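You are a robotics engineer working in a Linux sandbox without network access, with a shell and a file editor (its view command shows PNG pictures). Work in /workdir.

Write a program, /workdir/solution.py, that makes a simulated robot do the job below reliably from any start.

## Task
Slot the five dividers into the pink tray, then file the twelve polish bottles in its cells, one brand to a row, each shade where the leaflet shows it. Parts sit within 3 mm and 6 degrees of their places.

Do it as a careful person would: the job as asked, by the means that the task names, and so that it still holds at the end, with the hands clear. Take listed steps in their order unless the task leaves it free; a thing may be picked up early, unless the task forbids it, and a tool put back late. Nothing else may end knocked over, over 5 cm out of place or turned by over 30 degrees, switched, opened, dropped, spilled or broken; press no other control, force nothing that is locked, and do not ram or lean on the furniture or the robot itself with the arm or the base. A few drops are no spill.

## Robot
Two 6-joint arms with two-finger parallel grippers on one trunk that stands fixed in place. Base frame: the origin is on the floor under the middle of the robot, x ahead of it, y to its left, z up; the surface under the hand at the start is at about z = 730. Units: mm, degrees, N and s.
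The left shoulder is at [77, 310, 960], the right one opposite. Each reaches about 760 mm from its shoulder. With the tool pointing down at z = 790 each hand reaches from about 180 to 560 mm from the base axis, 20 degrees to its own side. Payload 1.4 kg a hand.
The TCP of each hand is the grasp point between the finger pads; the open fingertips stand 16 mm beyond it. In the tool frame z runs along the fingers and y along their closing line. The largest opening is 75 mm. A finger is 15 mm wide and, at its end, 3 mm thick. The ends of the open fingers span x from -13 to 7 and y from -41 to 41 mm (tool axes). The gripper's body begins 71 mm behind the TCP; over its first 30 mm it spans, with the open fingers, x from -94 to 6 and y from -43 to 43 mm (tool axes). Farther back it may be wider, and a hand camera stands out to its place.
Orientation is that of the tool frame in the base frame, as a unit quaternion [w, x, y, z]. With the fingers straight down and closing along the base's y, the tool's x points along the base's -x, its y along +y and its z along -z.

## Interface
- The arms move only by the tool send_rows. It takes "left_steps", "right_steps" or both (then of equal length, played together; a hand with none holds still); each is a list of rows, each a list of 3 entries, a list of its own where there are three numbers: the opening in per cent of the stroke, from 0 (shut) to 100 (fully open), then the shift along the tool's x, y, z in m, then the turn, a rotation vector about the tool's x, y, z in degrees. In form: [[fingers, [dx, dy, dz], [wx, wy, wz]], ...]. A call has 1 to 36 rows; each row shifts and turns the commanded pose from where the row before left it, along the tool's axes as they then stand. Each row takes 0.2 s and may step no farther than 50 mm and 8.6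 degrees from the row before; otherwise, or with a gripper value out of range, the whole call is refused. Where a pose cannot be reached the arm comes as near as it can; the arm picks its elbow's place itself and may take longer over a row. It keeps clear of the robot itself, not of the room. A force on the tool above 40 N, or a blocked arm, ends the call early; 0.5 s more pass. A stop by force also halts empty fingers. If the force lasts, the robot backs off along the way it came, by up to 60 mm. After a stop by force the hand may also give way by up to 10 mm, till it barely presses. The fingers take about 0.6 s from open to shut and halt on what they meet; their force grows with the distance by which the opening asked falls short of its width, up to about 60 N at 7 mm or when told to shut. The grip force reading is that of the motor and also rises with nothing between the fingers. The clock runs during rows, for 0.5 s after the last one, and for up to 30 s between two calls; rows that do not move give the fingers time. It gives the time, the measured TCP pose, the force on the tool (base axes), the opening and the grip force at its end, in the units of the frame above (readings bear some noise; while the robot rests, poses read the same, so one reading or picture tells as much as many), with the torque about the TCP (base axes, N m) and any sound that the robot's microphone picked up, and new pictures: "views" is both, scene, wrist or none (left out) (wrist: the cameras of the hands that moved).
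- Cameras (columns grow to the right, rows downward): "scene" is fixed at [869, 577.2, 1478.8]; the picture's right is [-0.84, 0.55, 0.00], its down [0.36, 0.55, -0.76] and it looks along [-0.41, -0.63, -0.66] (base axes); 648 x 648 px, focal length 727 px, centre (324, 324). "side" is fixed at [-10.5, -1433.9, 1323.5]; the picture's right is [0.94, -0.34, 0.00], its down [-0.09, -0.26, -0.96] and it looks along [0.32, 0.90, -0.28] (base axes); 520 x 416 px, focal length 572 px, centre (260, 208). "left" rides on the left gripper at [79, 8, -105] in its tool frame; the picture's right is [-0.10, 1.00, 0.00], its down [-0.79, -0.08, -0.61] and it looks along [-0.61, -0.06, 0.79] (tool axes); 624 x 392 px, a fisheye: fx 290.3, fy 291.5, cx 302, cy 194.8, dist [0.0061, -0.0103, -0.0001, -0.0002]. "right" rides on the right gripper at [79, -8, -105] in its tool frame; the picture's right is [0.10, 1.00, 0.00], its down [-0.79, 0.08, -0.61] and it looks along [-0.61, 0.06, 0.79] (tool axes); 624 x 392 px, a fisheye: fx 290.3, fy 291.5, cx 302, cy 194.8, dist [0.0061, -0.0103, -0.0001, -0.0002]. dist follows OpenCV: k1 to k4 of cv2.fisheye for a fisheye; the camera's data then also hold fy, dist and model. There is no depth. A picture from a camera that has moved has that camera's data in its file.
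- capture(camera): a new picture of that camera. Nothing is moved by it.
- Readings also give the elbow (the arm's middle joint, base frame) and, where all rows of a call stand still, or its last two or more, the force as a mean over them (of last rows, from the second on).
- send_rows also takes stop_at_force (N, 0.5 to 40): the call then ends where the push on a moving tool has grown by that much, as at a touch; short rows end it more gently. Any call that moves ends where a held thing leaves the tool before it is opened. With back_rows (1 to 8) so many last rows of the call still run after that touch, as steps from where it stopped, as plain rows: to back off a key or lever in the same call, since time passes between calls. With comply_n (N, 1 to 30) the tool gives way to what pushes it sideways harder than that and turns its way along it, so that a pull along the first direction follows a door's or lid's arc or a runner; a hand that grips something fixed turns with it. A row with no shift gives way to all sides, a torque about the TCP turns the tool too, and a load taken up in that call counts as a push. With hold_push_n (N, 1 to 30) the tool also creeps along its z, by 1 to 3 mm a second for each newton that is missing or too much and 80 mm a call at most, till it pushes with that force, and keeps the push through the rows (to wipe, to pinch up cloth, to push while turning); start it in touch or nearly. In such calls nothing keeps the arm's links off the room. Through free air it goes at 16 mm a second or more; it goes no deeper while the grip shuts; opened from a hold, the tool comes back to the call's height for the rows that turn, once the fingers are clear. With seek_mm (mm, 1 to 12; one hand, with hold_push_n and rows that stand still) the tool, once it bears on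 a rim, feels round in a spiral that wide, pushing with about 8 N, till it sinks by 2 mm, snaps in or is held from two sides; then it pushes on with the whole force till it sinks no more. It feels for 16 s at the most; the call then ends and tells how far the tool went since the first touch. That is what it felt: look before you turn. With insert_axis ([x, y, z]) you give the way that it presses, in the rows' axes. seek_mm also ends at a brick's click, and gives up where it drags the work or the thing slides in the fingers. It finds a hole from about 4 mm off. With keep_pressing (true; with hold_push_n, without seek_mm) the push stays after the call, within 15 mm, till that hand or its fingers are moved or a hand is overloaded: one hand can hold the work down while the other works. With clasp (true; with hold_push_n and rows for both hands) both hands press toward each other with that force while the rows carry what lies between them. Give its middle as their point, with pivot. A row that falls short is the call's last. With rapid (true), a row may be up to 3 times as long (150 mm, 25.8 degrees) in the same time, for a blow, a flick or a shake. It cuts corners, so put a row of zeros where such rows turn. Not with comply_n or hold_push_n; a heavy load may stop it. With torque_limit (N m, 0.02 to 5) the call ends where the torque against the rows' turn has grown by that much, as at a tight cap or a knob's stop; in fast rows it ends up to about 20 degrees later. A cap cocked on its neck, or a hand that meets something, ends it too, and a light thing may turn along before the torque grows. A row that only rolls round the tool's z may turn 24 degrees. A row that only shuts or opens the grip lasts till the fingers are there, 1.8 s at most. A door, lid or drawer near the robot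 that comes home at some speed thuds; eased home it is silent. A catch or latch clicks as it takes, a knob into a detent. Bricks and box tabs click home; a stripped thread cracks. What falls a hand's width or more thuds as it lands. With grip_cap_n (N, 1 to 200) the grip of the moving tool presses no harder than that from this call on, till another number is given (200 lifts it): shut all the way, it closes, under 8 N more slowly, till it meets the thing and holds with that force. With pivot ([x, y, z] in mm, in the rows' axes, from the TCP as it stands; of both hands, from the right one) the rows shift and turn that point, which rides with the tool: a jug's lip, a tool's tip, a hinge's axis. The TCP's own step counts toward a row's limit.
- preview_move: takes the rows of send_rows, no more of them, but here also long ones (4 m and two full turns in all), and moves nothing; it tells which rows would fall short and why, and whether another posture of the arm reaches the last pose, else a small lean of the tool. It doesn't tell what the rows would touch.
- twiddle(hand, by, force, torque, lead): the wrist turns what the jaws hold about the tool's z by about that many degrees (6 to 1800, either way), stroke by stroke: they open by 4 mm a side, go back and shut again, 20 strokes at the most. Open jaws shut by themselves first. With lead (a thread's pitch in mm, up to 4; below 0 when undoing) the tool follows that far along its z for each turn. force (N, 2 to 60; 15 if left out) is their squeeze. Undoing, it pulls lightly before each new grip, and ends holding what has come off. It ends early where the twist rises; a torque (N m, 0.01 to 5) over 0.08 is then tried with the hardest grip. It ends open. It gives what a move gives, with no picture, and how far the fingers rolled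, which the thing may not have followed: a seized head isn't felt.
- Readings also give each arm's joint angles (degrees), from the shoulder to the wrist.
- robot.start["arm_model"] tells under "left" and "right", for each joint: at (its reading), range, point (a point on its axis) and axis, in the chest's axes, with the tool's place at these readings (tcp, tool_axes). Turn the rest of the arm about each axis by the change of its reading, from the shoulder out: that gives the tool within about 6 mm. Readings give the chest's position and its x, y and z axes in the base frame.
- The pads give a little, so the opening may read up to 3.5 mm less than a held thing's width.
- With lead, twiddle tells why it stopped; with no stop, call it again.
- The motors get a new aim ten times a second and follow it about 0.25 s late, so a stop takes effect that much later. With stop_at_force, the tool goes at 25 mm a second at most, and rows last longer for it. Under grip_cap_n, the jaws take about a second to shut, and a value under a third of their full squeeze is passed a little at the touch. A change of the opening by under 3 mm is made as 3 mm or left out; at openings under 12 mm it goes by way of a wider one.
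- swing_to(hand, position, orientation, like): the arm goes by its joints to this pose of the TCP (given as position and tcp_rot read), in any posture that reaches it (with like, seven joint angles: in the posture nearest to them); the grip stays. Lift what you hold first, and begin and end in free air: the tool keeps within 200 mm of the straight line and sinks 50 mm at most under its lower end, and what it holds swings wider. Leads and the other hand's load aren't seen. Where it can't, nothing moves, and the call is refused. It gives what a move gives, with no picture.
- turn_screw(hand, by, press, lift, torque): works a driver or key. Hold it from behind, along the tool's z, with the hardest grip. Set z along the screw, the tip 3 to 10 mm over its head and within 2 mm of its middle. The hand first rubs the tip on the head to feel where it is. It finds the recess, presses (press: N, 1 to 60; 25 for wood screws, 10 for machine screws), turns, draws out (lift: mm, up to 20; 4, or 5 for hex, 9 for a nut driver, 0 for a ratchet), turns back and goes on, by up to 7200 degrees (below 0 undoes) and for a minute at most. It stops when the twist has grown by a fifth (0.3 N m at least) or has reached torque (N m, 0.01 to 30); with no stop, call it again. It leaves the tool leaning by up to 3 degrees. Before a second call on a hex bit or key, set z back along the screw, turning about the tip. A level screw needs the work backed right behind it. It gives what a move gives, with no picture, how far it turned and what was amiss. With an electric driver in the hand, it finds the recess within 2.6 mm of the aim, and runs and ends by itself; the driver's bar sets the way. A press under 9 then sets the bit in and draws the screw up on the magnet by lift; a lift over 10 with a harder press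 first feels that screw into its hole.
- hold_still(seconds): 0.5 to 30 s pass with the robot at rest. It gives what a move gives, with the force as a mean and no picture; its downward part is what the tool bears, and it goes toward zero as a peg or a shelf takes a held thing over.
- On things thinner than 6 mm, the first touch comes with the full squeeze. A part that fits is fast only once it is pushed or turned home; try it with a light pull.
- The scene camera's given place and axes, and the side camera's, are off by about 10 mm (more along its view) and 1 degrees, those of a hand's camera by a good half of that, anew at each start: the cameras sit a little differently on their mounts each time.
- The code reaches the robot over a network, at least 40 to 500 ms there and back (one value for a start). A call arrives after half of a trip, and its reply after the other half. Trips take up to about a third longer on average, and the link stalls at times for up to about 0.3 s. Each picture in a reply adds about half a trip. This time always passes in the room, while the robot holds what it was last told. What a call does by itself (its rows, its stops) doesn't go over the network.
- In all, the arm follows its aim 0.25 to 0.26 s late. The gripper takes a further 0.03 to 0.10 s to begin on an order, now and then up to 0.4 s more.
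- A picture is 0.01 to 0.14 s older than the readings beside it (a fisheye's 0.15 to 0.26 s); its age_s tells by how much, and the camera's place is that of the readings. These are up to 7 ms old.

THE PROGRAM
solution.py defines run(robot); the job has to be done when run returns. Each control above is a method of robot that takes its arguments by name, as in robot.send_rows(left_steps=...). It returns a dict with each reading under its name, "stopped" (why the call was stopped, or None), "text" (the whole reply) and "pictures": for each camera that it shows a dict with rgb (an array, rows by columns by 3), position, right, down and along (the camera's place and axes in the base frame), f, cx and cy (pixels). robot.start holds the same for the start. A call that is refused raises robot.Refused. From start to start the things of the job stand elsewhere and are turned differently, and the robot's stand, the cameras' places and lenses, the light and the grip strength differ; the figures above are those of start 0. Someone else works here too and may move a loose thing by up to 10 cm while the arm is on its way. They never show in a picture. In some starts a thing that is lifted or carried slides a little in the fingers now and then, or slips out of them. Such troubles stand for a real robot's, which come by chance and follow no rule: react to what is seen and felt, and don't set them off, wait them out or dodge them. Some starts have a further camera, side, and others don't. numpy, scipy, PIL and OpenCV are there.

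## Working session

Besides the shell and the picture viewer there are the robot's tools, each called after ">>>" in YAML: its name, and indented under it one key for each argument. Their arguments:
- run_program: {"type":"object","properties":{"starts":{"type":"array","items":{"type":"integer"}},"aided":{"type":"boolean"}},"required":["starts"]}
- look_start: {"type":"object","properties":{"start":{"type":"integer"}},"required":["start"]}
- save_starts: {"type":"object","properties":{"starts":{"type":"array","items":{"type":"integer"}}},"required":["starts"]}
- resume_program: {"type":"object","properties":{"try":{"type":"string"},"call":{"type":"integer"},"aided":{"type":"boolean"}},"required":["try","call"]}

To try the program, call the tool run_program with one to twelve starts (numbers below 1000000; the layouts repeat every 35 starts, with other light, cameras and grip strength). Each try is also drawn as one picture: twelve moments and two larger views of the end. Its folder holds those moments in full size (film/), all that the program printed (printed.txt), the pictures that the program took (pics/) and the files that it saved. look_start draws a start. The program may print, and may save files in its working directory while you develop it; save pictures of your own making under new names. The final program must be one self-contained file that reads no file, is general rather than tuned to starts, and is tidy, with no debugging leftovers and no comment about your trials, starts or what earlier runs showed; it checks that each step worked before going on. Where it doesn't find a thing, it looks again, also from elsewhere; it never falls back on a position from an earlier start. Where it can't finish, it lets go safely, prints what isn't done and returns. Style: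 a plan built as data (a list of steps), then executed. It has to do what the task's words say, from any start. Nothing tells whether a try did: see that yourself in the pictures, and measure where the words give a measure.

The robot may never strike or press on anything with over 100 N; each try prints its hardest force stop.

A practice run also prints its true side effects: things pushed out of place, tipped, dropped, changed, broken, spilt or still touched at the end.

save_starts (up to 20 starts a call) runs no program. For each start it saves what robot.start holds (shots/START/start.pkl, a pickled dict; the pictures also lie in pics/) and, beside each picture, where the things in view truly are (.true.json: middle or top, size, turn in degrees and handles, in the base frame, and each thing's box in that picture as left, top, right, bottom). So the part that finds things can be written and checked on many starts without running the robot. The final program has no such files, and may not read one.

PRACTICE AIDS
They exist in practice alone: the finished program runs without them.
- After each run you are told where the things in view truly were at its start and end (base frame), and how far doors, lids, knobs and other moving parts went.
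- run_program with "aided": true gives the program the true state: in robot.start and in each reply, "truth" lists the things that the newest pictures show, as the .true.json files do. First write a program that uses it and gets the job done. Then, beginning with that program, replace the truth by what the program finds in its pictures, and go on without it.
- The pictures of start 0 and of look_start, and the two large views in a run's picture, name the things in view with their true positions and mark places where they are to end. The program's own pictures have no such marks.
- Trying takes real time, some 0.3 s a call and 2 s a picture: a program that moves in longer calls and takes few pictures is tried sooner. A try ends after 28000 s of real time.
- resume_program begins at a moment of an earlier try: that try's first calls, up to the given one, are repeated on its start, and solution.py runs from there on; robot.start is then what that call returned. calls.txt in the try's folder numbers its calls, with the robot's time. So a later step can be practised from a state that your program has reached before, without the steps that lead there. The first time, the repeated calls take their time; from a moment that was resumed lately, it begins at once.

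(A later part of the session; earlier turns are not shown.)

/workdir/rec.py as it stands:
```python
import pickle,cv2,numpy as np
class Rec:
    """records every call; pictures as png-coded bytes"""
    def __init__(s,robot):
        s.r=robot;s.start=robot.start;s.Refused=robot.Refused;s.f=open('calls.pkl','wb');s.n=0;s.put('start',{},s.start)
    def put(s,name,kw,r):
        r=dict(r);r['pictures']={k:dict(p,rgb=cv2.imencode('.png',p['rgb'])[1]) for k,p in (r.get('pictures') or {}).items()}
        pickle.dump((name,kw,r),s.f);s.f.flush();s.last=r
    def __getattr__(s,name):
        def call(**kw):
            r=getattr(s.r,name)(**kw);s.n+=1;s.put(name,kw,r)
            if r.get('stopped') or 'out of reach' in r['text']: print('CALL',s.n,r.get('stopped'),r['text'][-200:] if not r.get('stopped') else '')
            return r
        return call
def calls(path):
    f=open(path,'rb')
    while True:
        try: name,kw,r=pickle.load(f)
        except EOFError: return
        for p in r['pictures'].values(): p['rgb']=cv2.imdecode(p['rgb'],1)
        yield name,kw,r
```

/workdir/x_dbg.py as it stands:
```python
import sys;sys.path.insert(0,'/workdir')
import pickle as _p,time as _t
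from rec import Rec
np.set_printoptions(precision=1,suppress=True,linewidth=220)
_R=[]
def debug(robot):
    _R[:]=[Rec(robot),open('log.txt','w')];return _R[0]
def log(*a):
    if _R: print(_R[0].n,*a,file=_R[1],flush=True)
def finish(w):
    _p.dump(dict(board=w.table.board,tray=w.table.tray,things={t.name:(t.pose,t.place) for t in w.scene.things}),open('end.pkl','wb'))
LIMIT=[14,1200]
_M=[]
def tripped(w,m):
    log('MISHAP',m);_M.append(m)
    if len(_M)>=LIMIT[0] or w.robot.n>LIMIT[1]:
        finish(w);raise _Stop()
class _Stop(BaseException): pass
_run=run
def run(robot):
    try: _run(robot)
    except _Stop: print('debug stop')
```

```bash
cd /workdir && ls && wc -l src/*.py && cat build.py && cat ev.py
```

```text
__pycache__
ba.py
ba0.pkl
bm.py
build.py
cache
dbg.py
e1.py
e10.py
e11.py
e12.py
e13.py
e14.py
e15.py
e16.py
e17.py
e18.py
e19.py
e2.py
e20.py
e21.py
e22.py
e23.py
e24.py
e25.py
e26.py
e3.py
e4.py
e5.py
e6.py
e7.py
e8.py
e9.py
ed.py
ev.py
ik.py
inst.py
ja.py
kin.py
ld.py
lg
lib.py
lib_old.py
mont.py
mv.py
o1.txt
o2.txt
pics
plot.py
poses.pkl
rec.py
rp.py
runs
sc.py
shots
sl.py
snap.py
solution.py
src
src_bak10
src_bak11
src_bak5
src_bak6
src_bak7
src_bak8
src_bak9
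start0
sv.py
sv2.py
t1.py
t10.py
t100.py
t101.py
t102.py
t103.py
t104.py
t105.py
t106.py
t107.py
t108.py
t109.py
t11.py
t110.py
t111.py
t112.py
t113.py
t113b.py
t114.py
t115.py
t116.py
t117.py
t118.py
t12.py
t120.py
t121.py
t122.py
t123.py
t124.py
t125.py
t126.py
t13.py
t130.py
t131.py
t132.py
t133.py
t134.py
t135.py
t136.py
t14.py
t140.py
t141.py
t142.py
t143.py
t144.py
t145.py
t146.py
t147.py
t148.py
t149.py
t15.py
t150.py
t151.py
t152.py
t153.py
t154.py
t16.py
t17.py
t18.py
t19.py
t2.py
t20.py
t21.py
t22.py
t23.py
t24.py
t25.py
t26.py
t3.py
t30.py
t31.py
t32.py
t33.py
t34.py
t35.py
t36.py
t37.py
t38.py
t39.py
t4.py
t40.py
t41.py
t42.py
t43.py
t44.py
t45.py
t46.py
t47.py
t48.py
t49.py
t5.py
t50.py
t51.py
t52.py
t53.py
t54.py
t55.py
t56.py
t6.py
t60.py
t61.py
t62.py
t63.py
t64.py
t65.py
t66.py
t7.py
t70.py
t71.py
t72.py
t73.py
t74.py
t75.py
t76.py
t77.py
t78.py
t79.py
t8.py
t80.py
t81.py
t82.py
t83.py
t84.py
t85.py
t86.py
t87.py
t88.py
t89.py
t9.py
t90.py
t91.py
t92.py
t93.py
t94.py
t95.py
t96.py
t97.py
t98.py
t99.py
t_col.py
top.py
tr.py
v
vw.py
x_collect.py
x_dbg.py
x_div.py
x_fine.py
x_fric.py
x_probe.py
x_survey.py
xlib.py
z_marks.png
z_pink.png
z_rec.png
z_w.png
   180 src/a_geometry.py
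   160 src/b_view.py
   115 src/c_board.py
    82 src/d_hand.py
   166 src/e_arm.py
   150 src/f_table.py
    49 src/g_solids.py
   125 src/h_things.py
   110 src/i_divider.py
   250 src/j_bottle.py
    76 src/k_leaflet.py
   111 src/l_search.py
   148 src/m_space.py
   202 src/n_scene.py
   450 src/o_worker.py
  2374 total
import glob,sys
src='\n\n'.join(open(f).read() for f in sorted(glob.glob('/workdir/src/*.py')))
dbg=src+'\n\n'+open('/workdir/x_dbg.py').read()
open('/workdir/lib.py','w').write(dbg)
if sys.argv[1:]==['final']: out=''.join(l for l in src.splitlines(True) if '#DBG' not in l)
else: out=dbg+('\n\n'+open(sys.argv[1]).read() if sys.argv[1:] else '')
open('/workdir/solution.py','w').write(out)
"""evaluate pasted end truths or the last recorded truths of aided runs: errors of bottles against the dividers' grid"""
import sys,glob,pickle,numpy as np
from rec import calls
def wrap(a,p): return (a+p/2)%p-p/2
def judge(T):
    D=[t for t in T if 'divider' in t['name']];B=[t for t in T if 'bottle' in t['name']]
    c=np.mean([t['centre'][:2] for t in D],0);Lg=[t for t in D if 'long' in t['name']];S=[t for t in D if 'short' in t['name']]
    yaw=np.mean([wrap(t['yaw']-90,180) for t in Lg]*2+[wrap(t['yaw'],180) for t in S]);a=np.radians(yaw);R=np.array([[np.cos(a),-np.sin(a)],[np.sin(a),np.cos(a)]]);o=[]
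    for t in B:
        p=(np.array(t['centre'][:2])-c)@R;k=np.round(p/41+[0,.5]);e=p-(k*41-[0,20.5]);h=t['size'][2]
        if abs(k[0])>1 or not -1<=k[1]<=2: o.append((9,9,'OUT'));continue
        y=0 if h==84 else wrap(t['yaw']-yaw-90,180 if h==80 else 90)
        o.append((-k[0],-k[1],'%.1f%s%s'%(np.linalg.norm(e),'' if h==84 else '/%.0f'%y,'T%d'%t['tilt'] if abs(t['tilt'])>1 else '')))
    return '%dd %db yaw %.0f: '%(len(D),len(B),yaw)+' '.join(x[2] for x in sorted(o))
if __name__=='__main__':
  for d in sorted(glob.glob('runs/%s_start*'%sys.argv[1])):
    hist=[(n,r['truth']) for n,(nm,k,r) in enumerate(calls(d+'/calls.pkl')) if isinstance(r,dict) and r.get('truth')]
    pickle.dump(hist,open('cache/truth_%s.pkl'%d[5:],'wb'))
    T=[]
    for n,t in hist[::-1][:4]:
        T+=[x for x in t if 'centre' in x and not any(np.linalg.norm(np.array(x['centre'])-u['centre'])<8 and x['name']==u['name'] for u in T)]
    print(d[5:],judge(T))
```

```bash
cd /workdir && cat t154.py; grep -n "DBG" src/*.py | head -80
```

```text
"""close fits of lying bottles: present against a variant"""
import glob,pickle,sys,time,numpy as np,lib as L
from lib import *
def variant(self,pose,views,table):
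    plain=self.fit(pose,views,table)
    if is_upright(pose) or plain[1].share>0.55 or plain[1].expected<25: return self.fit_closely(pose,views,table)
    flat=flat_pose(*pose[:2,3],table.footing(pose[:3,3]),bearing(pose[:3,2]))
    gs=[flat@shift([0,y,0])@turn(1,-rise)@shift(self.brand.half[0]*Z)@turn(1,90) for rise in (5,12,22) for y in (-4,4)]
    best=best_fit([self.fit(g,views,table,(8,5,3,2,1.5)) for g in gs])
    old=self.fit_closely(pose,views,table)
    return best if best[1].share>old[1].share+0.03 else old
for f in sorted(glob.glob('cache/cl_0*.pkl'))[int(sys.argv[1])::2]:
    for g in pickle.load(open(f,'rb')):
        V=[]
        for d in g['views']:
            v=View.__new__(View);v.__dict__.update(d);V.append(v)
        tb=Table(None);tb.board,tb.tray=g['board'],g['tray'];sh=BOTTLES[g['name']];s=''
        for fit in (Bottle.fit_closely,variant):
            p,m=fit(sh,g['pose'],V,tb);c=apply(p,sh.middle)
            t=g['truth'];e=c-t[0] if t and np.linalg.norm(c-t[0])<25 else np.zeros(3)
            s+=' | %.2f e%.1f z%.1f t%.0f'%(m.share,np.linalg.norm(e[:2]),e[2],np.degrees(np.arccos(p[2,2])))
            if m.share>0.55 and fit is not variant: break
        print(f[9:-4],g['n'],g['name'],t and t[1],s,flush=True)
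src/f_table.py:121:        self.fits=fits #DBG
src/l_search.py:106:        find_bottles.all=sightings;find_bottles.sc={} #DBG
src/l_search.py:110:                find_bottles.sc[name]=score #DBG
src/o_worker.py:45:            tripped(self,mishap) #DBG
src/o_worker.py:60:        log('look',arm.name,'b%.2f t%.2f'%(view.match['board'].share,view.match['tray'].share),'trim',difference(arm.pose,arm.pose_at(arm.link)),'tray',difference(self.table.tray,self.table.board)[[0,1,5]]) #DBG
src/o_worker.py:91:        log('recognise',thing.name,difference(fitted,pose),'%.2f'%match.share,match.expected) #DBG
src/o_worker.py:120:            if thing in dividers+bottles: #DBG
src/o_worker.py:121:                log('found',thing.name,None if poses.get(thing.name) is None else (thing.middle,thing.pose[:3,2])) #DBG
src/o_worker.py:156:                log('faces',thing.name,'%.1f'%bearing(thing.pose[:3,0]),'weight %.1f'%weight,len(views)) #DBG
src/o_worker.py:199:            log('take',thing.name,'miss',miss,'q',arm.q) #DBG
src/o_worker.py:210:        log('width %.1f/%.1f'%(arm.width,grip.width)) #DBG
src/o_worker.py:226:        log('held',difference(inverse(view.tool)@pose@inverse(self.hold),np.eye(4)),'%.2f'%match.share,match.expected,'w %.1f'%arm.width) #DBG
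src/o_worker.py:251:            log('over',self.miss(arm,way().over).ravel()) #DBG
src/o_worker.py:265:            log('sound %.1f'%slide) #DBG
src/o_worker.py:281:                log('down',k+1,miss.ravel(),'felt',felt) #DBG
src/o_worker.py:353:                    log('MOVE',move.thing.name,move.arm.name,'%.1f'%move.cost,'grip',move.grip.holding[:3,3],move.grip.holding[:3,2],'to',move.target[:3,3],move.target[:3,2]) #DBG
src/o_worker.py:355:        log('DONE' if is_done(thing) else 'FAILED',is_done.__name__,thing.name,thing.pose is not None and np.array(self.scene.misplacement(thing))) #DBG
src/o_worker.py:368:            log('MOVE tray back',move.arm.name,'%.1f'%move.cost,move.grip.holding[:3,3],move.target[:3,3]) #DBG
src/o_worker.py:390:            log('CHECK',[t.name for t in amiss],[v.has_tray for v in views],np.array([self.scene.misplacement(t)[0] for t in things if t.pose is not None]).T) #DBG
src/o_worker.py:438:    robot = debug(robot) #DBG
src/o_worker.py:450:    finish(worker) #DBG
```

```bash
cd /workdir && wc -c src/*.py | tail -1 && cat src/o_worker.py
```

```text
121225 total
# ------------------------------------------------------------------ working

TOUR = (((-70, -70), 75, 290, 5), ((-60, -190), 10, 360, 5), ((20, -330), -35, 300, 10),
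        ((190, -250), -10, 330, 15), ((140, -30), 45, 300, 15), ((270, -90), 0, 320, 30))
OTHER_TOUR = (((-150, -120), 30, 260, 0), ((-110, -300), -20, 260, 0), ((60, -400), -60, 260, 10), ((230, -300), -40, 260, 25),
              ((210, -130), 20, 240, 30), ((60, -20), 15, 240, 10))


class Worker:
    """Looks at the table and moves things on it, one arm at a time."""

    def __init__(self, robot):
        self.robot, self.table = robot, Table(robot)
        self.arms = [Arm(robot, name) for name in SIDES]
        self.scene = self.busy = self.held = self.hold = None

    # ---- getting about

    def travel(self, arm, q, opening, solids, load=()):
        if self.busy not in (None, arm):
            self.park(solids)
        self.busy = arm
        stations = route(arm, q, opening, solids, load)
        if stations is None:
            raise Mishap(f'the {arm.name} arm has no free way')
        if opening != arm.opening and np.any(stations[0] != arm.link):
            arm.swing([stations.pop(0)])
        if opening < arm.opening:
            arm.set_fingers(opening)
        arm.swing(stations, opening)

    def park(self, solids):
        if self.busy:
            self.travel(self.busy, rest_joints(self.busy), self.busy.opening, solids)
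            self.busy.jump(rest_joints(self.busy))
            self.busy = None

    @contextmanager
    def carefully(self):
        """After a mishap, raise a hand that was stopped, and set anew what the rows count from; a stop changes that for both."""
        try:
            yield
        except Mishap as mishap:
            print('Trouble:', mishap)
            tripped(self,mishap) #DBG
            stopped = [arm for arm in self.arms if arm.adrift]
            for arm in stopped:
                with suppress(Mishap):
                    arm.glide(raised(arm.pose, HOVER), pace=8)
            for arm in self.arms if stopped else filter(None, [self.busy]):
                with suppress(Mishap):
                    arm.jump(np.clip(arm.q, SAFE_LOW, SAFE_HIGH))

    # ---- looking

    def look(self, arm):
        self.table.ridges = self.scene.ridges(self.held)
        view = self.table.look(arm)
        self.remember([view])
        log('look',arm.name,'b%.2f t%.2f'%(view.match['board'].share,view.match['tray'].share),'trim',difference(arm.pose,arm.pose_at(arm.link)),'tray',difference(self.table.tray,self.table.board)[[0,1,5]]) #DBG
        return view

    def remember(self, views):
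        self.scene.follow_tray()
        for thing in self.scene.things:
            if thing.pose is not None and thing is not self.held:
                thing.views = closest(thing.views + [view for view in views if view.placed], thing.middle, 8)

    def tour(self, stops):
        """Views from high over the table, by both arms; a stop is a point on the board and how to look at it."""
        board, views = self.table.board, []
        unknown = [block([-900, -900, -100], [900, 900, 94]).placed(board), block([230, -900, 0], [900, 900, 300]).placed(board)]
        for arm in sorted(self.arms, key=lambda arm: arm is not self.busy):
            pictures = []
            for (x, y), azimuth, distance, tilt in stops:
                q = vantage(arm, apply(board, np.array([x, y * arm.side, 20])), azimuth * arm.side, distance, tilt, unknown)
                if q is not None:
                    with self.carefully():
                        self.travel(arm, q, STROKE, self.scene.solids() if self.scene else unknown)
                        pictures.append((self.table.capture(arm.name), arm.link))
            if pictures and not arm.errors.records:
                self.table.introduce(arm, pictures)
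            views += [self.table.place_by_hand(view, arm, q) for view, q in pictures]
        return [view for view in views if view.placed]

    def recognise(self, thing, views, pose=None, closely=False):
        """Fit a thing's pose to views; tells whether they show it there, or too little of that place to deny it."""
        pose = thing.pose if pose is None else pose
        fit = thing.shape.fit_closely if closely else thing.shape.fit
        fitted, match = fit(pose, [self.scene.sight(thing, pose, view) for view in views], self.table)
        log('recognise',thing.name,difference(fitted,pose),'%.2f'%match.share,match.expected) #DBG
        if match.share > 0.25:
            thing.pose = fitted
            thing.faces_seen &= np.linalg.norm((fitted - pose)[:3, 3]) < (3.5 if self.table.in_tray(thing.middle) else 8)
        return match.share > 0.25 or match.expected < 25

    def confirm(self, thing, views):
        if not self.recognise(thing, views, closely=thing in self.scene.loose_bottles()):
            thing.missed.append(thing.pose)
            thing.pose = None
            raise Mishap(f'the {thing.name} is not where it was')

    def find_things(self, views):
        """Search fresh views for the loose dividers, and for the bottles that are missing or aren't shown where they were."""
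        scene, table = self.scene, self.table
        scene.follow_tray()
        for thing in scene.things:
            if thing.pose is None and thing.missed and table.in_tray(thing.missed[-1][:3, 3]):
                self.recognise(thing, closest(views, thing.missed[-1][:3, 3]), thing.missed[-1])
        loose_things = [thing for thing in scene.things if thing.pose is None or not table.in_tray(thing.middle)]
        dividers = [thing for thing in loose_things if thing in scene.dividers]
        bottles = [thing for thing in loose_things if thing in scene.bottles
                   and (thing.pose is None or not self.recognise(thing, closest(views, thing.middle)))]
        poses = find_bottles({thing.name: thing.missed for thing in bottles},
                             [thing.pose for thing in scene.bottles if thing not in bottles], views, table, scene.sheet)
        poses.update(zip([thing.name for thing in dividers], find_dividers(views, table, [thing.shape for thing in dividers])))
        for thing in scene.things:
            if thing.name in poses:
                thing.restart(poses[thing.name])
            if thing in dividers+bottles: #DBG
                log('found',thing.name,None if poses.get(thing.name) is None else (thing.middle,thing.pose[:3,2])) #DBG
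        self.remember(views)

    def search(self, thing):
        """Look all over the table for a thing, and again from elsewhere; tells whether it was found."""
        views = []
        for stops in (TOUR, OTHER_TOUR):
            views += self.tour(stops)
            self.find_things(views)
            if thing.pose is not None:
                return True
        return False

    def circle(self, point, swings, distance, tilt, screens=()):
        """Views of a point, by the nearer arm and then by the other, from directions swung aside from the arms' own."""
        solids = self.scene.solids()
        for arm in sorted(self.arms, key=lambda arm: np.linalg.norm(point - shoulder(arm.side)) - 60 * (arm is self.busy)):
            for swing in swings:
                q = vantage(arm, point, bearing(point - shoulder(arm.side)) + swing, distance, tilt, solids, screens)
                if q is not None:
                    self.travel(arm, q, STROKE, solids)
                    yield self.look(arm)

    def examine(self, thing):
        """Look at a thing from several sides, to tell just how it lies or how its flat faces are turned."""
        views, point = [], apply(thing.pose, LIQUID_HEIGHT * Z)
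        for view in self.circle(point, (-50, 0, 50), 170, 15, self.scene.screens(thing)):
            views.append(view)
            if len(views) >= 3:
                self.confirm(thing, views)
                if not self.scene.has_faces(thing):
                    break
                sights = [self.scene.sight(thing, thing.pose, view) for view in thing.views]
                thing.pose, weight = thing.shape.fit_faces(thing.pose, sights)
                thing.faces_seen = weight > 3.8 - len(thing.tried) / 2
                log('faces',thing.name,'%.1f'%bearing(thing.pose[:3,0]),'weight %.1f'%weight,len(views)) #DBG
                if weight > 6:
                    break
        thing.examined = True

    # ---- handling

    def grasps(self, move):
        return max(0.6, move.grip.width - 5) < move.arm.width < move.grip.width + 4

    def hover(self, move):
        goal = move.thing.pose @ move.grip.taking
        try:
            self.travel(move.arm, move.arm.joints_for(raised(goal, HOVER)), move.grip.opening, self.scene.solids())
        except Mishap:
            move.thing.tried.append(goal)
            raise
        return self.look(move.arm)

    def approach(self, move):
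        """Bring the hand over a thing; tells whether it is where the move had been planned for."""
        thing, planned = move.thing, move.thing.pose

        def is_as_planned():
            return np.linalg.norm(difference(thing.pose, planned)) < 5

        view = self.hover(move)
        if thing is self.scene.tray or self.recognise(thing, [view]):
            thing.examined &= is_as_planned() or not is_upright(thing.pose)
        else:
            self.examine(thing)
            if is_as_planned():
                self.hover(move)
        return is_as_planned() and np.isfinite(strain(move.arm.joints_for(thing.pose @ move.grip.taking)))

    def take(self, move):
        thing, arm, grip = move.thing, move.arm, move.grip
        aim = goal = thing.pose @ grip.taking
        thing.tried.append(goal)
        thing.examined = False
        for _ in range(3):
            arm.glide(raised(aim, HOVER / 2), aim, pace=6)
            miss = difference(inverse(goal) @ arm.pose, np.eye(4))
            log('take',thing.name,'miss',miss,'q',arm.q) #DBG
            if np.all(np.abs(miss[:3]) < (3.5, 3, 3)):
                break
            if arm.pose[2, 3] < goal[2, 3] + 1:
                aim = shift(0.7 * (goal - arm.pose)[:3, 3]) @ aim
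            arm.glide(raised(goal, HOVER), pace=7)
        else:
            raise Mishap(f'the fingers did not get round the {thing.name}')
        self.hold = inverse(grip.holding @ nudged(np.eye(4), miss * [1, 0, 1, 0, 1, 0]))
        with suppress(Mishap):
            arm.set_fingers(0)
        log('width %.1f/%.1f'%(arm.width,grip.width)) #DBG
        if arm.adrift or not self.grasps(move):
            self.release(move)
            raise Mishap(f'the fingers missed the {thing.name}')
        self.held, arm.load = thing, thing.shape.weight

    def release(self, move):
        self.held, move.arm.load = None, 0.0
        move.arm.set_fingers(move.grip.opening)
        move.arm.glide(raised(move.arm.pose, HOVER), pace=7)

    def watch(self, arm):
        """Look at the held thing and at what lies below it."""
        view = self.look(arm)
        pose = view.tool @ self.hold
        pose, match = self.held.shape.fit_held(pose, self.scene.sight(self.held, pose, view))
        log('held',difference(inverse(view.tool)@pose@inverse(self.hold),np.eye(4)),'%.2f'%match.share,match.expected,'w %.1f'%arm.width) #DBG
        if match.share > 0.25:
            self.hold = inverse(view.tool) @ pose
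        return view

    def way_to(self, move, place):
        """A function that gives the held thing's way down to a place; one in the tray goes along with it."""
        table, local = self.table, inverse(self.table.tray) @ place
        if table.in_tray(place[:3, 3]):
            return lambda: move.thing.shape.way_in(table.tray @ local, move.grip)
        return lambda: move.thing.shape.way_down(place)

    def miss(self, arm, stage):
        """How far the held thing's ends are from where a stage ends, along the axes of that pose."""
        ends = self.held.shape.ends
        return apply(inverse(stage.poses[-1]) @ arm.pose @ self.hold, ends) - ends

    def bring(self, move, way):
        """Carry the held thing over a place, with room for it to have slid down, aiming anew from each picture."""
        thing, arm = move.thing, move.arm
        holds = [inverse(arm.pose) @ raised(arm.pose @ self.hold, -slide) for slide in (0, 12)]
        load = [carried(hold, solid.balls()) for hold in holds for solid in thing.shape.solids]
        for _ in range(3):
            self.travel(arm, arm.joints_for(way().over.poses[-1] @ inverse(self.hold)), 0, self.scene.solids(thing), load)
            self.watch(arm)
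            log('over',self.miss(arm,way().over).ravel()) #DBG
            if np.all(np.abs(self.miss(arm, way().over)) < way().over.tolerance):
                return
        raise Mishap(f'the {thing.name} could not be brought over its place')

    def back_up(self, arm, way):
        arm.glide(raised(arm.pose, way.over.poses[-1][2, 3] - (arm.pose @ self.hold)[2, 3]), pace=7)

    def sound(self, arm, way):
        """Touch down with the held thing where the height is known, to learn how far it has slid in the fingers."""
        for sounding in way.soundings:
            arm.glide(*(sounding.poses @ inverse(self.hold)), pace=4)
            self.look(arm)
            slide = apply(arm.pose @ self.hold - sounding.poses[-1], self.held.shape.ends[sounding.end])[2] - PRESS
            log('sound %.1f'%slide) #DBG
            if slide < MOST_SLIDE:
                self.hold = self.hold @ nudged(np.eye(4), slide * sounding.sag)
            self.back_up(arm, way)

    def lower(self, arm, way):
        """Let the held thing down stage by stage; where one is missed, go back up and aim anew."""
        drift = np.zeros(3)
        for attempt in range(7):
            for k in range(len(way().stages)):
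                stage = way().stages[k]
                arm.glide(*(stage.poses @ shift(-drift) @ inverse(self.hold)), pace=4)
                felt = self.miss(arm, stage).mean(0)
                if stage.seen:
                    self.watch(arm)
                miss = self.miss(arm, way().stages[k])
                log('down',k+1,miss.ravel(),'felt',felt) #DBG
                if np.linalg.norm(miss / stage.tolerance, axis=1).max() > 1 + 0.06 * attempt:
                    break
            else:
                return
            self.back_up(arm, way())
            too_high = felt @ stage.poses[-1][2, :3]
            if stage.seen and too_high > MOST_SLIDE:
                break
            if too_high > 3.5:
                self.sound(arm, way())
                self.watch(arm)
            elif stage.seen:
                drift += np.clip(felt / 3, -0.7, 0.7) * [1, 1, 0]
        raise Mishap(f'the {self.held.name} would not go in')

    def draw_tray(self, move):
        if not self.approach(move):
            return
        self.take(move)
        move.arm.glide(move.target @ inverse(self.hold), pace=3)
        pose = move.arm.pose @ self.hold
        self.table.tray = flat_pose(*pose[:2, 3], BOARD_TOP, bearing(pose[:3, 0]))
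        self.scene.follow_tray(drawn=True)
        self.release(move)
        self.look(move.arm)

    def carry(self, move):
        """Take a thing to its target, or else put it down to be taken anew, and see how it came to rest."""
        thing, arm = move.thing, move.arm
        places, way = [move.target], self.way_to(move, move.target)
        if not self.approach(move):
            return
        self.take(move)
        for attempt in range(4):
            if attempt >= 2:
                places.append(self.scene.refuge(move, places))
                way = self.way_to(move, places[-1])
            with self.carefully():
                if (arm.pose @ self.hold)[2, 3] < thing.pose[2, 3] + HOVER / 2:
                    arm.glide(raised(arm.pose, HOVER), pace=7)
                self.bring(move, way)
                self.lower(arm, way)
                break
            if not self.grasps(move):
                print(f'Trouble: the {thing.name} slipped out of the fingers')
                pose, self.held, arm.load = arm.pose @ self.hold, None, 0.0
                thing.restart(raised(pose, thing.pose[2, 3] - pose[2, 3]))
                return self.examine(thing)
        else:
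            with suppress(Mishap):
                arm.glide(raised(arm.pose, BOARD_TOP - (arm.pose @ self.hold)[2, 3]), pace=3)
        thing.pose, thing.views = arm.pose @ self.hold, []
        thing.tried.append(arm.pose)
        self.release(move)
        if not self.recognise(thing, [self.look(arm)]):
            self.examine(thing)

    # ---- the steps of the job; each tells whether it was seen to have worked

    def pursue(self, thing, is_done):
        """Move a thing, and what is in its way, till it is seen to be as it should."""
        for _ in range(14):
            if is_done(thing) or thing.pose is None and not self.search(thing):
                break
            with self.carefully():
                move = self.prepare(thing)
                if move is None:
                    break
                if move.thing is not thing and self.scene.is_unclear(move.thing):
                    self.examine(move.thing)
                elif not is_done(thing):
                    log('MOVE',move.thing.name,move.arm.name,'%.1f'%move.cost,'grip',move.grip.holding[:3,3],move.grip.holding[:3,2],'to',move.target[:3,3],move.target[:3,2]) #DBG
                    (self.draw_tray if move.thing is self.scene.tray else self.carry)(move)
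        log('DONE' if is_done(thing) else 'FAILED',is_done.__name__,thing.name,thing.pose is not None and np.array(self.scene.misplacement(thing))) #DBG
        return is_done(thing)

    def prepare(self, thing):
        if self.scene.is_unclear(thing):
            self.examine(thing)
        return self.scene.next_move(thing)

    def ease_tray_back(self, _):
        for _ in range(3):
            move = self.scene.homeward_move()
            if move is None:
                return True
            log('MOVE tray back',move.arm.name,'%.1f'%move.cost,move.grip.holding[:3,3],move.target[:3,3]) #DBG
            with self.carefully():
                self.draw_tray(move)
        return False

    def stand_up(self, things):
        return all([self.pursue(thing, self.scene.is_standing) for thing in things])

    def put_in_place(self, things):
        return all([self.pursue(thing, self.scene.is_seated) for thing in things])

    def check(self, things):
        """Look at the tray from several sides, and put right what isn't in its place."""
        for _ in range(3):
            views = []
            with self.carefully():
                views += self.circle(self.table.tray[:3, 3] + 60 * Z, (-25, 25), 190, 0)
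            for thing in things:
                if thing.pose is not None and self.table.in_tray(thing.middle):
                    with self.carefully():
                        self.confirm(thing, [view for view in views if view.has_tray])
            amiss = [thing for thing in things if not self.scene.is_seated(thing)]
            log('CHECK',[t.name for t in amiss],[v.has_tray for v in views],np.array([self.scene.misplacement(t)[0] for t in things if t.pose is not None]).T) #DBG
            if not amiss or not self.put_in_place(amiss):
                return not amiss
        return True

    def survey(self):
        """Find the tray, the leaflet and the things; tells whether the leaflet could be read."""
        for arm in sorted(self.arms, key=lambda arm: -arm.side * arm.pose[1, 3]):
            with self.carefully():
                arm.jump(rest_joints(arm))
        if not self.table.locate(View(self.robot.start['pictures']['scene'])):
            self.table.locate(self.table.capture('scene'))
        views = []
        for stops in (TOUR, OTHER_TOUR):
            views += self.tour(stops)
            sheet = LEAFLET.find(views, self.table.board)
            rows = sheet is not None and LEAFLET.read(views, sheet)
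            if rows:
                self.scene = Scene(self.table, self.arms, sheet, rows)
                self.find_things(views)
                self.scene.note_feet()
                return True
        return False

    def withdraw(self):
        for _ in range(2):
            with self.carefully():
                self.park(self.scene.solids() if self.scene else [])


@dataclass
class Step:
    """One entry of the plan; the job can't go on after a vital step that failed."""
    action: object
    things: list
    vital: bool = False


def make_plan(dividers, bottles):
    return [*(Step(Worker.put_in_place, [divider], vital=True) for divider in dividers),
            Step(Worker.ease_tray_back, []),
            Step(Worker.check, dividers, vital=True),
            Step(Worker.stand_up, bottles),
            *(Step(Worker.put_in_place, [bottle]) for bottle in bottles),
            Step(Worker.check, bottles)]


def run(robot):
    robot = debug(robot) #DBG
    worker = Worker(robot)
    if worker.survey():
        scene = worker.scene
        for step in make_plan(scene.dividers, scene.bottles):
            if not step.action(worker, step.things) and step.vital:
                break
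        left = [thing.name for thing in scene.things if not scene.is_seated(thing)]
        print('Not in place: ' + ', '.join(left) if left else 'All dividers and bottles are in their places.')
    else:
        print('Nothing is done: the leaflet could not be read.')
    worker.withdraw()
    finish(worker) #DBG
```

```bash
cd /workdir && cat src/j_bottle.py src/h_things.py
```

```text
# ----------------------------------------------------------------- bottles

LIQUID_HEIGHT = 24.0


def perceived(colours):
    """Lab values of colours, with lightness counting half."""
    flat = np.float32(np.clip(colours, 0, 255) / 255).reshape(-1, 1, 3)
    return cv2.cvtColor(flat, cv2.COLOR_RGB2Lab).reshape(np.shape(colours)) * np.float32([0.5, 1, 1])


PALETTE = perceived(grid(*[np.arange(4, 256, 8)] * 3))


def palette_index(colours):
    levels = np.clip(colours, 0, 255).astype(np.int32) >> 3
    return levels[..., 0] << 10 | levels[..., 1] << 5 | levels[..., 2]


def tone(colour, lights, wood=(0,), glare=(0,), tolerance=7.0):
    """For each palette entry, its likeness to a colour in several lights, with mirrored wood and glare on it."""
    light, wood, glare = grid(lights, wood, glare).T[..., None]
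    looks = perceived((light * np.array(colour) + wood * WOOD_COLOUR) * (1 - glare) + 235 * glare)
    apart = np.min([np.square(PALETTE - look).sum(1) for look in looks], 0)
    return np.float32(1 / (1 + apart / (2 * tolerance ** 2)) ** 2)


GROUND = np.max([tone(WOOD_COLOUR, (0.7, 0.85, 1, 1.15, 1.3), tolerance=4), tone(MAT_COLOUR, (0.7, 0.85, 1, 1.2), tolerance=3),
                 tone((235, 230, 225), (0.7, 0.85, 1, 1.1), tolerance=4), tone((235, 65, 155), (0.5, 0.7, 0.9, 1.1))], 0)


def hull_points(profile, squareness=2.0, depth=1.0):
    """Points round a convex body, from its half widths at several heights and the shape of its section."""
    circle = heading(np.arange(4, 360, 9.0))[:, :2]
    section = circle / np.linalg.norm(circle, squareness, axis=1, keepdims=True) * [depth, 1]
    return np.vstack([np.c_[half * section, np.full(len(section), z)] for z, half in profile])


def silhouettes(parts, eye, spacing=2.0):
    """The edges of stacked convex parts that can be seen from the eye; glass hides nothing."""
    sight = unit(40 * Z - eye)
    across = unit(np.cross(sight, X if abs(sight[2]) > 0.7 else Z))
    axes = np.stack([across, np.cross(sight, across), sight], 1)

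    def flat(points):
        seen = (points - eye) @ axes
        return seen[:, :2] / seen[:, 2:] * np.linalg.norm(40 * Z - eye)

    lines, covers = [], []
    for kind in sorted(parts, key=lambda kind: abs(np.clip(eye[2], *parts[kind][[0, -1], 2]) - eye[2]) - (kind == 'glass')):
        order = cv2.convexHull(np.float32(flat(parts[kind])), returnPoints=False).ravel()
        loop = parts[kind][np.r_[order, order[0]]]
        corners = flat(loop)
        sides = np.diff(corners, axis=0)
        run = np.r_[0, np.cumsum(np.linalg.norm(sides, axis=1))]
        at = np.linspace(0, run[-1], int(run[-1] / spacing), endpoint=False)
        points = np.stack([np.interp(at, run, loop[:, k]) for k in range(3)], 1)
        line = Outline(points, unit(np.roll(points, -1, 0) - np.roll(points, 1, 0)), unit(points.mean(0) - points),
                       np.full(len(points), kind))
        for normals, limits in covers:
            line = line.only((flat(line.points) @ normals.T - limits).max(1, initial=-1) > 1)
        lines.append(line)
        if kind != 'glass':
            normals = unit(sides[:, ::-1] * [1, -1])
            covers.append((normals, (normals * corners[:-1]).sum(1)))
    return Outline.join(lines)


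class Brand:
    """The make of a bottle: its size, its droop when it lies, the white ring on its top, its parts and their colours."""

    def __init__(self, size, turns, droop, ring, parts, tones):
        self.half, self.height, self.droop = np.array(size[:2]) / 2, size[2], droop
        self.turns, self.parts, self.tones = turns, parts, tones
        self.neck, self.width = parts['cap'][0, 2], 2 * parts['cap'][0, 0]
        circle = heading(np.arange(0, 360, 18.0))
        self.ring = Outline(ring[0] * circle + ring[1] * Z, np.cross(Z, circle), -circle, np.full(len(circle), 'ring'))
        marks = [np.vstack([grid([16, 24, 31], [0.7 * self.half[0]], [-50, 0, 50], [0.06]),
                            grid([16, 28], [self.half[1] + 3], [-90, 90], [-0.06])]),
                 grid(self.neck + np.array([5, 15, 25]), [self.width / 2], [-40, 0, 40], [0.035 * ('cap' in tones)]),
                 grid([self.neck - 2], [self.width / 2], [-50, 0, 50], [0.06 * ('collar' in tones)]),
                 grid([self.height], [3], [0, 120, 240], [0.07])]
        self.marks, self.mark_parts = np.vstack(marks), np.repeat(range(len(marks)), [len(part) for part in marks])
        girth = self.half[1] * (1.12 if 'glass' in parts else 1)
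        self.solids = [Solid.upright((girth, girth), 0, self.neck - 3, girth),
                       Solid.upright((self.width / 2,) * 2, self.neck - 3, self.height, self.width / 2)]

    def standing_grips(self):
        azimuth, tilt = grid(np.arange(0, 360, 10), [-20, -10, 0, 10, 20, 28, 35, 41, 47, 53]).T
        poses = pinch((self.height - 12) * Z, azimuth, tilt, 11)
        return Grips(poses, poses, np.full(len(poses), self.width), np.abs(tilt - 15) / 15)

    def lying_grips(self):
        """Pinches on the cap or the body of a bottle that lies with its x downward; the fingertips alone reach a far one."""
        rolls, caps = [-24, -12, 0, 12, 24], [self.height - 12, self.neck + 12]
        usual = grid([*caps, 28, 17, 7], [-1, 1], rolls, np.r_[-50:41:10, 45, 49, 53], [7, 2], [0], [13])
        by_the_foot = grid([17, 7], [1], rolls, [45, 49, 53, 56], [2], [5], [13])
        from_the_side = grid(caps, [-1, 1], [-39, -35, 35, 39], np.arange(-20, 41, 10), [2], [0], [7])
        height, flip, roll, tilt, beyond, lift, play = np.vstack([usual, by_the_foot, from_the_side]).T
        on_cap = height > self.neck
        poses = pinch(np.c_[-lift, 0 * lift, height], 90 - 90 * flip + roll, tilt + 90 * flip, beyond)
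        cost = np.abs(roll) / 8 + (7 - beyond + lift + 13 - play) / 2 + ~on_cap * (2 + (28 - height) / 10)
        grips = Grips(poses, poses, np.where(on_cap, self.width, 2 * self.half[1]), cost, play)
        return grips[~on_cap | (clearance(carried(poses, hand_balls(0, self.width)), self.solids[:1]) > 0)]


BLACK_TONE = tone((22, 18, 15), (0.6, 1, 1.6), glare=(0, 0.1))
SILVER = Brand((31, 33, 80), (0, 180), 1, (8.1, 79.4), {
    'glass': hull_points([(0, 15.4), (2, 16.3), (20, 16), (32, 15.3), (39, 13.5), (43, 10)], 5, 0.93),
    'liquid': hull_points([(7.8, 10.5), (20, 13.1), (30, 14.1), (36, 13.7), (43.6, 9.3)], 2.65, 0.94),
    'collar': hull_points([(44.8, 10), (48.5, 10)]),
    'cap': hull_points([(48.5, 9), (79.3, 9)])}, {'collar': BLACK_TONE})
BLACK = Brand((29, 29, 84), range(0, 360, 15), 4, (7, 84), {
    'liquid': hull_points([(5.2, 10.5), (14, 10.9), (24, 10.5), (34, 10), (39.4, 6.3)]),
    'collar': hull_points([(40, 8.7), (44, 8.7)]),
    'cap': hull_points([(44, 8.4), (83.5, 8.4)])}, {'collar': tone((50, 110, 110), (0.6, 1, 1.3)), 'cap': BLACK_TONE})
GOLD = Brand((26, 26, 72), range(0, 360, 90), 0, (7, 72), {
    'glass': hull_points([(0, 12.3), (2, 12.9), (33, 12.9), (36, 12), (38.5, 8)], 7),
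    'liquid': hull_points([(7.6, 6.5), (20, 9.5), (28, 10.1), (32, 10.1), (36, 7)], 4),
    'cap': hull_points([(38.6, 8.5), (71.5, 8.5)])}, {'cap': tone((150, 95, 30), (0.6, 0.8, 1, 1.25, 1.5), glare=(0, 0.15))})


class Bottle:
    """One shade of a brand."""
    ends, tolerance = grid([0], [0], [0, 25]), (2.0, 4)

    def __init__(self, brand, colour):
        self.brand, self.printed = brand, perceived(0.8 * np.array(colour) + 15)
        self.tones = dict(brand.tones, liquid=tone(colour, (0.35, 0.5, 0.7), (0.03, 0.2), (0, 0.15)),
                          ring=tone(colour, (0.8, 1.05), glare=(0, 0.2, 0.4, 0.55)))
        like = np.array([self.tones.get(kind, np.full(len(PALETTE), 0.2)) for kind in ('liquid', 'cap', 'collar', 'ring')])
        self.odds = np.float32(like / (like + GROUND + 0.3))
        self.solids, self.turns, self.middle = brand.solids, brand.turns, brand.height / 2 * Z
        self.axis = grid([0], [0], [0, brand.height])
        self.weight = brand.half.prod() / SILVER.half.prod()

    def grips(self, pose):
        return self.brand.standing_grips() if is_upright(pose) else self.brand.lying_grips()

    def way_in(self, place, grip):
        return way_down(place, (1.3, 1.3, 4))

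    def way_down(self, place):
        return way_down(place, (8, 8, 4))

    def fit(self, pose, views, table, reaches=(5, 3, 2, 1.5)):
        """The pose that the edges show, and its match; a bottle stands or lies flat unless it is plainly propped up.

        A single view tells only where on the table it is."""
        ground, swing = table.footing(apply(pose, LIQUID_HEIGHT * Z)), 8 if len(views) > 1 else 0.1
        if is_upright(pose):
            rest = flat_pose(*pose[:2, 3], ground, bearing(pose[:3, 0]))
            about, flat, leaning = raised(rest, LIQUID_HEIGHT), (6, 6, 0.05, 0.02, 0.02, 0.02), (6, 6, swing / 3, swing, swing, 0.02)
        else:
            about = flat_pose(*pose[:2, 3], ground + self.brand.half[0], bearing(pose[:3, 2]))
            rest = about @ turn(1, 90 + self.brand.droop)
            flat, leaning = (6, 6, 0.05, 0.02, 0.02, swing), (6, 6, swing / 8, 0.02, swing, swing)
        resting, rest_match = refine(self, rest, views, flat, reaches, about)
        if rest_match.share < 0.55:
            propped, match = refine(self, pose, views, leaning, reaches, about)
            rise = apply(propped, self.axis) - apply(resting, self.axis)
            if match.share > rest_match.share + 0.08 and max(np.linalg.norm(rise[1] - rise[0]) / 6, rise[:, 2].max() / 4) > 1:
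                return propped, match
        return resting, rest_match

    def fit_closely(self, pose, views, table):
        """Like fit, for close views; where they fit badly the bottle may point any way, and they may be placed a little apart."""
        def agreed(guess):
            spots = np.array([self.fit(guess, [view], table, (9, 6, 4, 2.5, 1.5))[0][:3, 3] for view in views])
            shifted = [view.moved(shift(spots.mean(0) - spot)) for view, spot in zip(views, spots)]
            return self.fit(shift(spots.mean(0) - guess[:3, 3]) @ guess, shifted, table)

        plain = self.fit(pose, views, table)
        if plain[1].share > 0.4 or plain[1].expected < 25:
            return plain
        attitudes = np.array([np.eye(4), *turn(2, np.arange(0, 360, 15)) @ turn(1, 90)])
        guesses = shift(apply(pose, LIQUID_HEIGHT * Z)) @ attitudes @ shift(-LIQUID_HEIGHT * Z)
        shifted = agreed(best_fit(map(agreed, guesses))[0])
        plain = best_fit([plain, self.fit(shifted[0], views, table)])
        return shifted if shifted[1].share > max(plain[1].share + 0.06, 0.3) else plain

    def fit_held(self, pose, view):
        """A held bottle's pose and its match; it is taken to have slid down only where that fits plainly better.

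        Down among the dividers too little of it shows to tell."""
        if pose[2, 3] < BOARD_TOP + TRAY_HEIGHT:
            return pose, Match(0, 0)
        downward = view.tool @ turn(1, np.degrees(np.arctan2(-view.tool[2, 0], -view.tool[2, 2])))
        firm = refine(self, pose, [view], (1.8, 0.5, 1.2, 0.2, 0.3, 0.2), (4, 3, 2, 1.5, 1), downward)
        if firm[1].share > 0.5:
            return firm
        slid_down = best_fit(refine(self, raised(pose, -slide), [view], (0.4, 0.5, 3, 0.2, 0.3, 0.2), (5, 3, 2, 1.5, 1), downward)
                             for slide in (2, 8, 14, 20))
        return slid_down if slid_down[1].share > firm[1].share + 0.08 else firm

    def face_score(self, pose, view):
        """How plainly a view shows edges where those of the glass's foot and of the liquid would be."""
        outline = silhouettes(self.brand.parts, apply(inverse(pose), view.eye), 1.5)
        outline = outline.only(np.isin(outline.kinds, ('glass', 'liquid')))
        lines = Profiles(view, outline.placed(pose), 0)
        looks = cv2.blur(perceived(lines.colours), (1, 5))
        step = np.linalg.norm(lines.rise(looks, 1) + lines.rise(looks, 2), axis=-1)[:, 0] / 2
        ridge = np.linalg.norm(lines.at(looks, 0) - (lines.at(looks, 3) + lines.at(looks, -3)) / 2, axis=-1)[:, 0]
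        edge = np.hypot(step, ridge)
        glass = lines.shown[:, 0] & (outline.kinds == 'glass') & (outline.points[:, 2] < 18)
        liquid = lines.shown[:, 0] & (outline.kinds == 'liquid')
        return (edge / (edge + 3))[glass].sum() / max(glass.sum(), 10) + 0.1 * step[liquid].sum() / max(liquid.sum(), 10)

    def fit_faces(self, pose, views):
        """The pose of a standing bottle, turned as the views show its flat faces, and the weight of these views."""
        yaws, middle = np.arange(0, self.turns[1], 6.0), apply(pose, LIQUID_HEIGHT * Z)
        scores, total = np.zeros(len(yaws)), 0.0
        for view in views:
            own, match = refine(self, pose, [view], (0.7, 0.7, 0.05, 0.02, 0.02, 0.02), (1.5, 1))
            shown = view.shows(view.project(apply(own, self.brand.parts['glass']))).mean()
            weight = (match.share > 0.35) * (shown * min(view.scale_at(middle), 2) * unit(view.eye - middle)[2]) ** 2
            scores += weight * np.array([self.face_score(own @ turn(2, yaw), view) for yaw in yaws])
            total += weight
        fine = np.arange(0, self.turns[1], 0.25)
        smooth = np.exp(-0.5 * (wrap(fine[:, None] - yaws, self.turns[1]) / 7.5) ** 2) @ scores
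        return pose @ turn(2, wrap(fine[smooth.argmax()], self.turns[1])), total

    def outline(self, eye, spacing):
        outline = silhouettes({kind: part for kind, part in self.brand.parts.items() if kind != 'glass'}, eye, spacing)
        if unit(eye - self.brand.height * Z)[2] < 0.25:
            return outline
        return Outline.join([outline.only(outline.points[:, 2] < self.brand.height - 2), self.brand.ring])

    def match_edges(self, view, pose, reach):
        outline = self.outline(apply(inverse(pose), view.eye), max(2.0, 2.5 / view.scale_at(pose[:3, 3])))
        outline = outline.only(box_distance(apply(pose, outline.points), view.tray, np.r_[TRAY_HALF, TRAY_HEIGHT + 4]) > 0)
        lines = Profiles(view, outline.placed(pose), max(reach, 1.5))
        index, looks = palette_index(lines.colours), perceived(lines.colours)
        like = np.full(index.shape, 0.2, np.float32)
        for kind, likeness in self.tones.items():
            like[outline.kinds == kind] = likeness[index[outline.kinds == kind]]
        inside, outside = np.maximum(lines.at(like, 3), lines.at(like, 5)), lines.at(like, -4)
        step = np.linalg.norm(lines.rise(looks), axis=-1) * np.sqrt(inside) * (inside >= outside)
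        white = lines.colours.min(-1)
        ridge = 0.2 * (lines.at(white, 0) - np.maximum(lines.at(white, -4), lines.at(white, 4))) * np.sqrt(lines.at(like, 6))
        found, pixels = lines.best(np.where((outline.kinds == 'ring')[:, None], ridge, step), 3.5)
        return outline.points[found], pixels[found], lines.normals[found], view.shows(lines.pixels).sum()


BOTTLES = {'red': Bottle(SILVER, (215, 35, 25)), 'grey': Bottle(SILVER, (150, 175, 190)),
           'pink': Bottle(SILVER, (240, 125, 175)), 'blue': Bottle(SILVER, (20, 50, 175)),
           'orange': Bottle(BLACK, (235, 100, 25)), 'white': Bottle(BLACK, (225, 222, 220)),
           'purple': Bottle(BLACK, (90, 30, 150)), 'green': Bottle(BLACK, (40, 150, 55)),
           'yellow': Bottle(GOLD, (230, 195, 30)), 'teal': Bottle(GOLD, (15, 135, 145)),
           'brown': Bottle(GOLD, (85, 40, 25)), 'black': Bottle(GOLD, (28, 26, 28))}
# ------------------------------------------------------------------ things

PRESS, MOST_SLIDE = 3.0, 14.0


def is_upright(pose):
    return pose[2, 2] > np.cos(np.radians(20))


@dataclass
class Grips:
    """Ways to hold a thing: the tool's poses in its frame as the fingers shut and once they hold it, the width
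    between the fingers then, and how much wider they come to it."""
    taking: np.ndarray
    holding: np.ndarray
    width: np.ndarray
    cost: np.ndarray
    play: np.ndarray = 13.0

    @property
    def opening(self):
        return self.width + self.play

    def __getitem__(self, which):
        numbers = np.broadcast_arrays(self.width, self.cost, self.play)
        return Grips(self.taking[which], self.holding[which], *(values[which] for values in numbers))


def pinch(points, azimuth, tilt, beyond):
    """Tool poses whose fingertips pass points by so many millimetres."""
    return hand_pose(points, azimuth, tilt) @ shift(np.multiply.outer(beyond - 16, Z))


@dataclass
class Stage:
    """A part of a held thing's way down: poses to pass through, how near the last it must get along its axes, and
    whether a picture has to show that."""
    poses: list
    tolerance: tuple = (14, 14, 14)
    seen: bool = True


@dataclass
class Sounding:
    """Poses that would press one end of a held thing by PRESS on something level, and the step that lowers this end by 1 mm."""
    poses: list
    end: int
    sag: np.ndarray


@dataclass
class Way:
    """A held thing's way down from over its place."""
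    over: Stage
    stages: list
    soundings: list = ()


def way_down(place, tolerance):
    return Way(Stage([raised(place, 54)], (7, 7, 12)), [Stage([raised(place, 38), raised(place, 0.5)], tolerance)],
               [Sounding([raised(place, 38), raised(place, -PRESS)], 0, np.r_[-place[2, :3], 0, 0, 0])])


@dataclass(eq=False)
class Thing:
    """A divider or a bottle. Its frame has its origin under its middle and z up through it.

    It keeps the views that show it best, the poses at which it was looked for in vain, and those of the hands that had it.
    How a bottle's flat faces are turned can be seen only outside the tray; a fall or a knock makes that unknown again."""
    name: str
    shape: object
    pose: np.ndarray = None
    place: np.ndarray = None
    views: list = field(default_factory=list)
    missed: list = field(default_factory=list)
    tried: list = field(default_factory=list)
    examined: bool = False
    faces_seen: bool = False

    def restart(self, pose):
        """Take the thing to be near a pose, and forget what was seen of it."""
        self.pose, self.views, self.examined, self.faces_seen = pose, [], False, False

    @property
    def middle(self):
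        return apply(self.pose, self.shape.middle)

    @property
    def solids(self):
        return [solid.placed(self.pose) for solid in self.shape.solids]


def closest(views, point, count=6):
    """The views that show a point largest."""
    return sorted((view for view in views if view.shows(view.project(point))), key=lambda view: -view.scale_at(point))[:count]


def best_fit(fits):
    return max(fits, key=lambda fit: fit[1].share)


def refine(shape, pose, views, deviations, reaches, about=None):
    """Fit a shape's pose to its edges in the views, searching so many millimetres wide in turn.

    The deviations tell how far it may be off, along and about the axes of a frame (its own, if none is given).
    Returns the pose and how well it matches."""
    about = pose if about is None else about
    if not views:
        return pose, Match(0, 0)
    within, x = inverse(about) @ pose, np.zeros(6)

    def moved(x):
        return about @ nudged(np.eye(4), x) @ within

    for reach in reaches:
        guess = moved(x)
        matches = [(view, *shape.match_edges(view, guess, reach * view.scale_at(guess[:3, 3]))) for view in views]

        def residuals(x):
            trial = moved(x)
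            return np.concatenate([((view.project(apply(trial, points)) - pixels) * normals).sum(1)
                                   for view, points, pixels, normals, _ in matches])

        x, _, left = solve(residuals, x, loose(deviations), max(0.5, reach / 3), noise=max(1.0, reach / 2), rounds=2)
    return moved(x), Match((np.abs(left) < 1.2).sum(), sum(match[-1] for match in matches))
```

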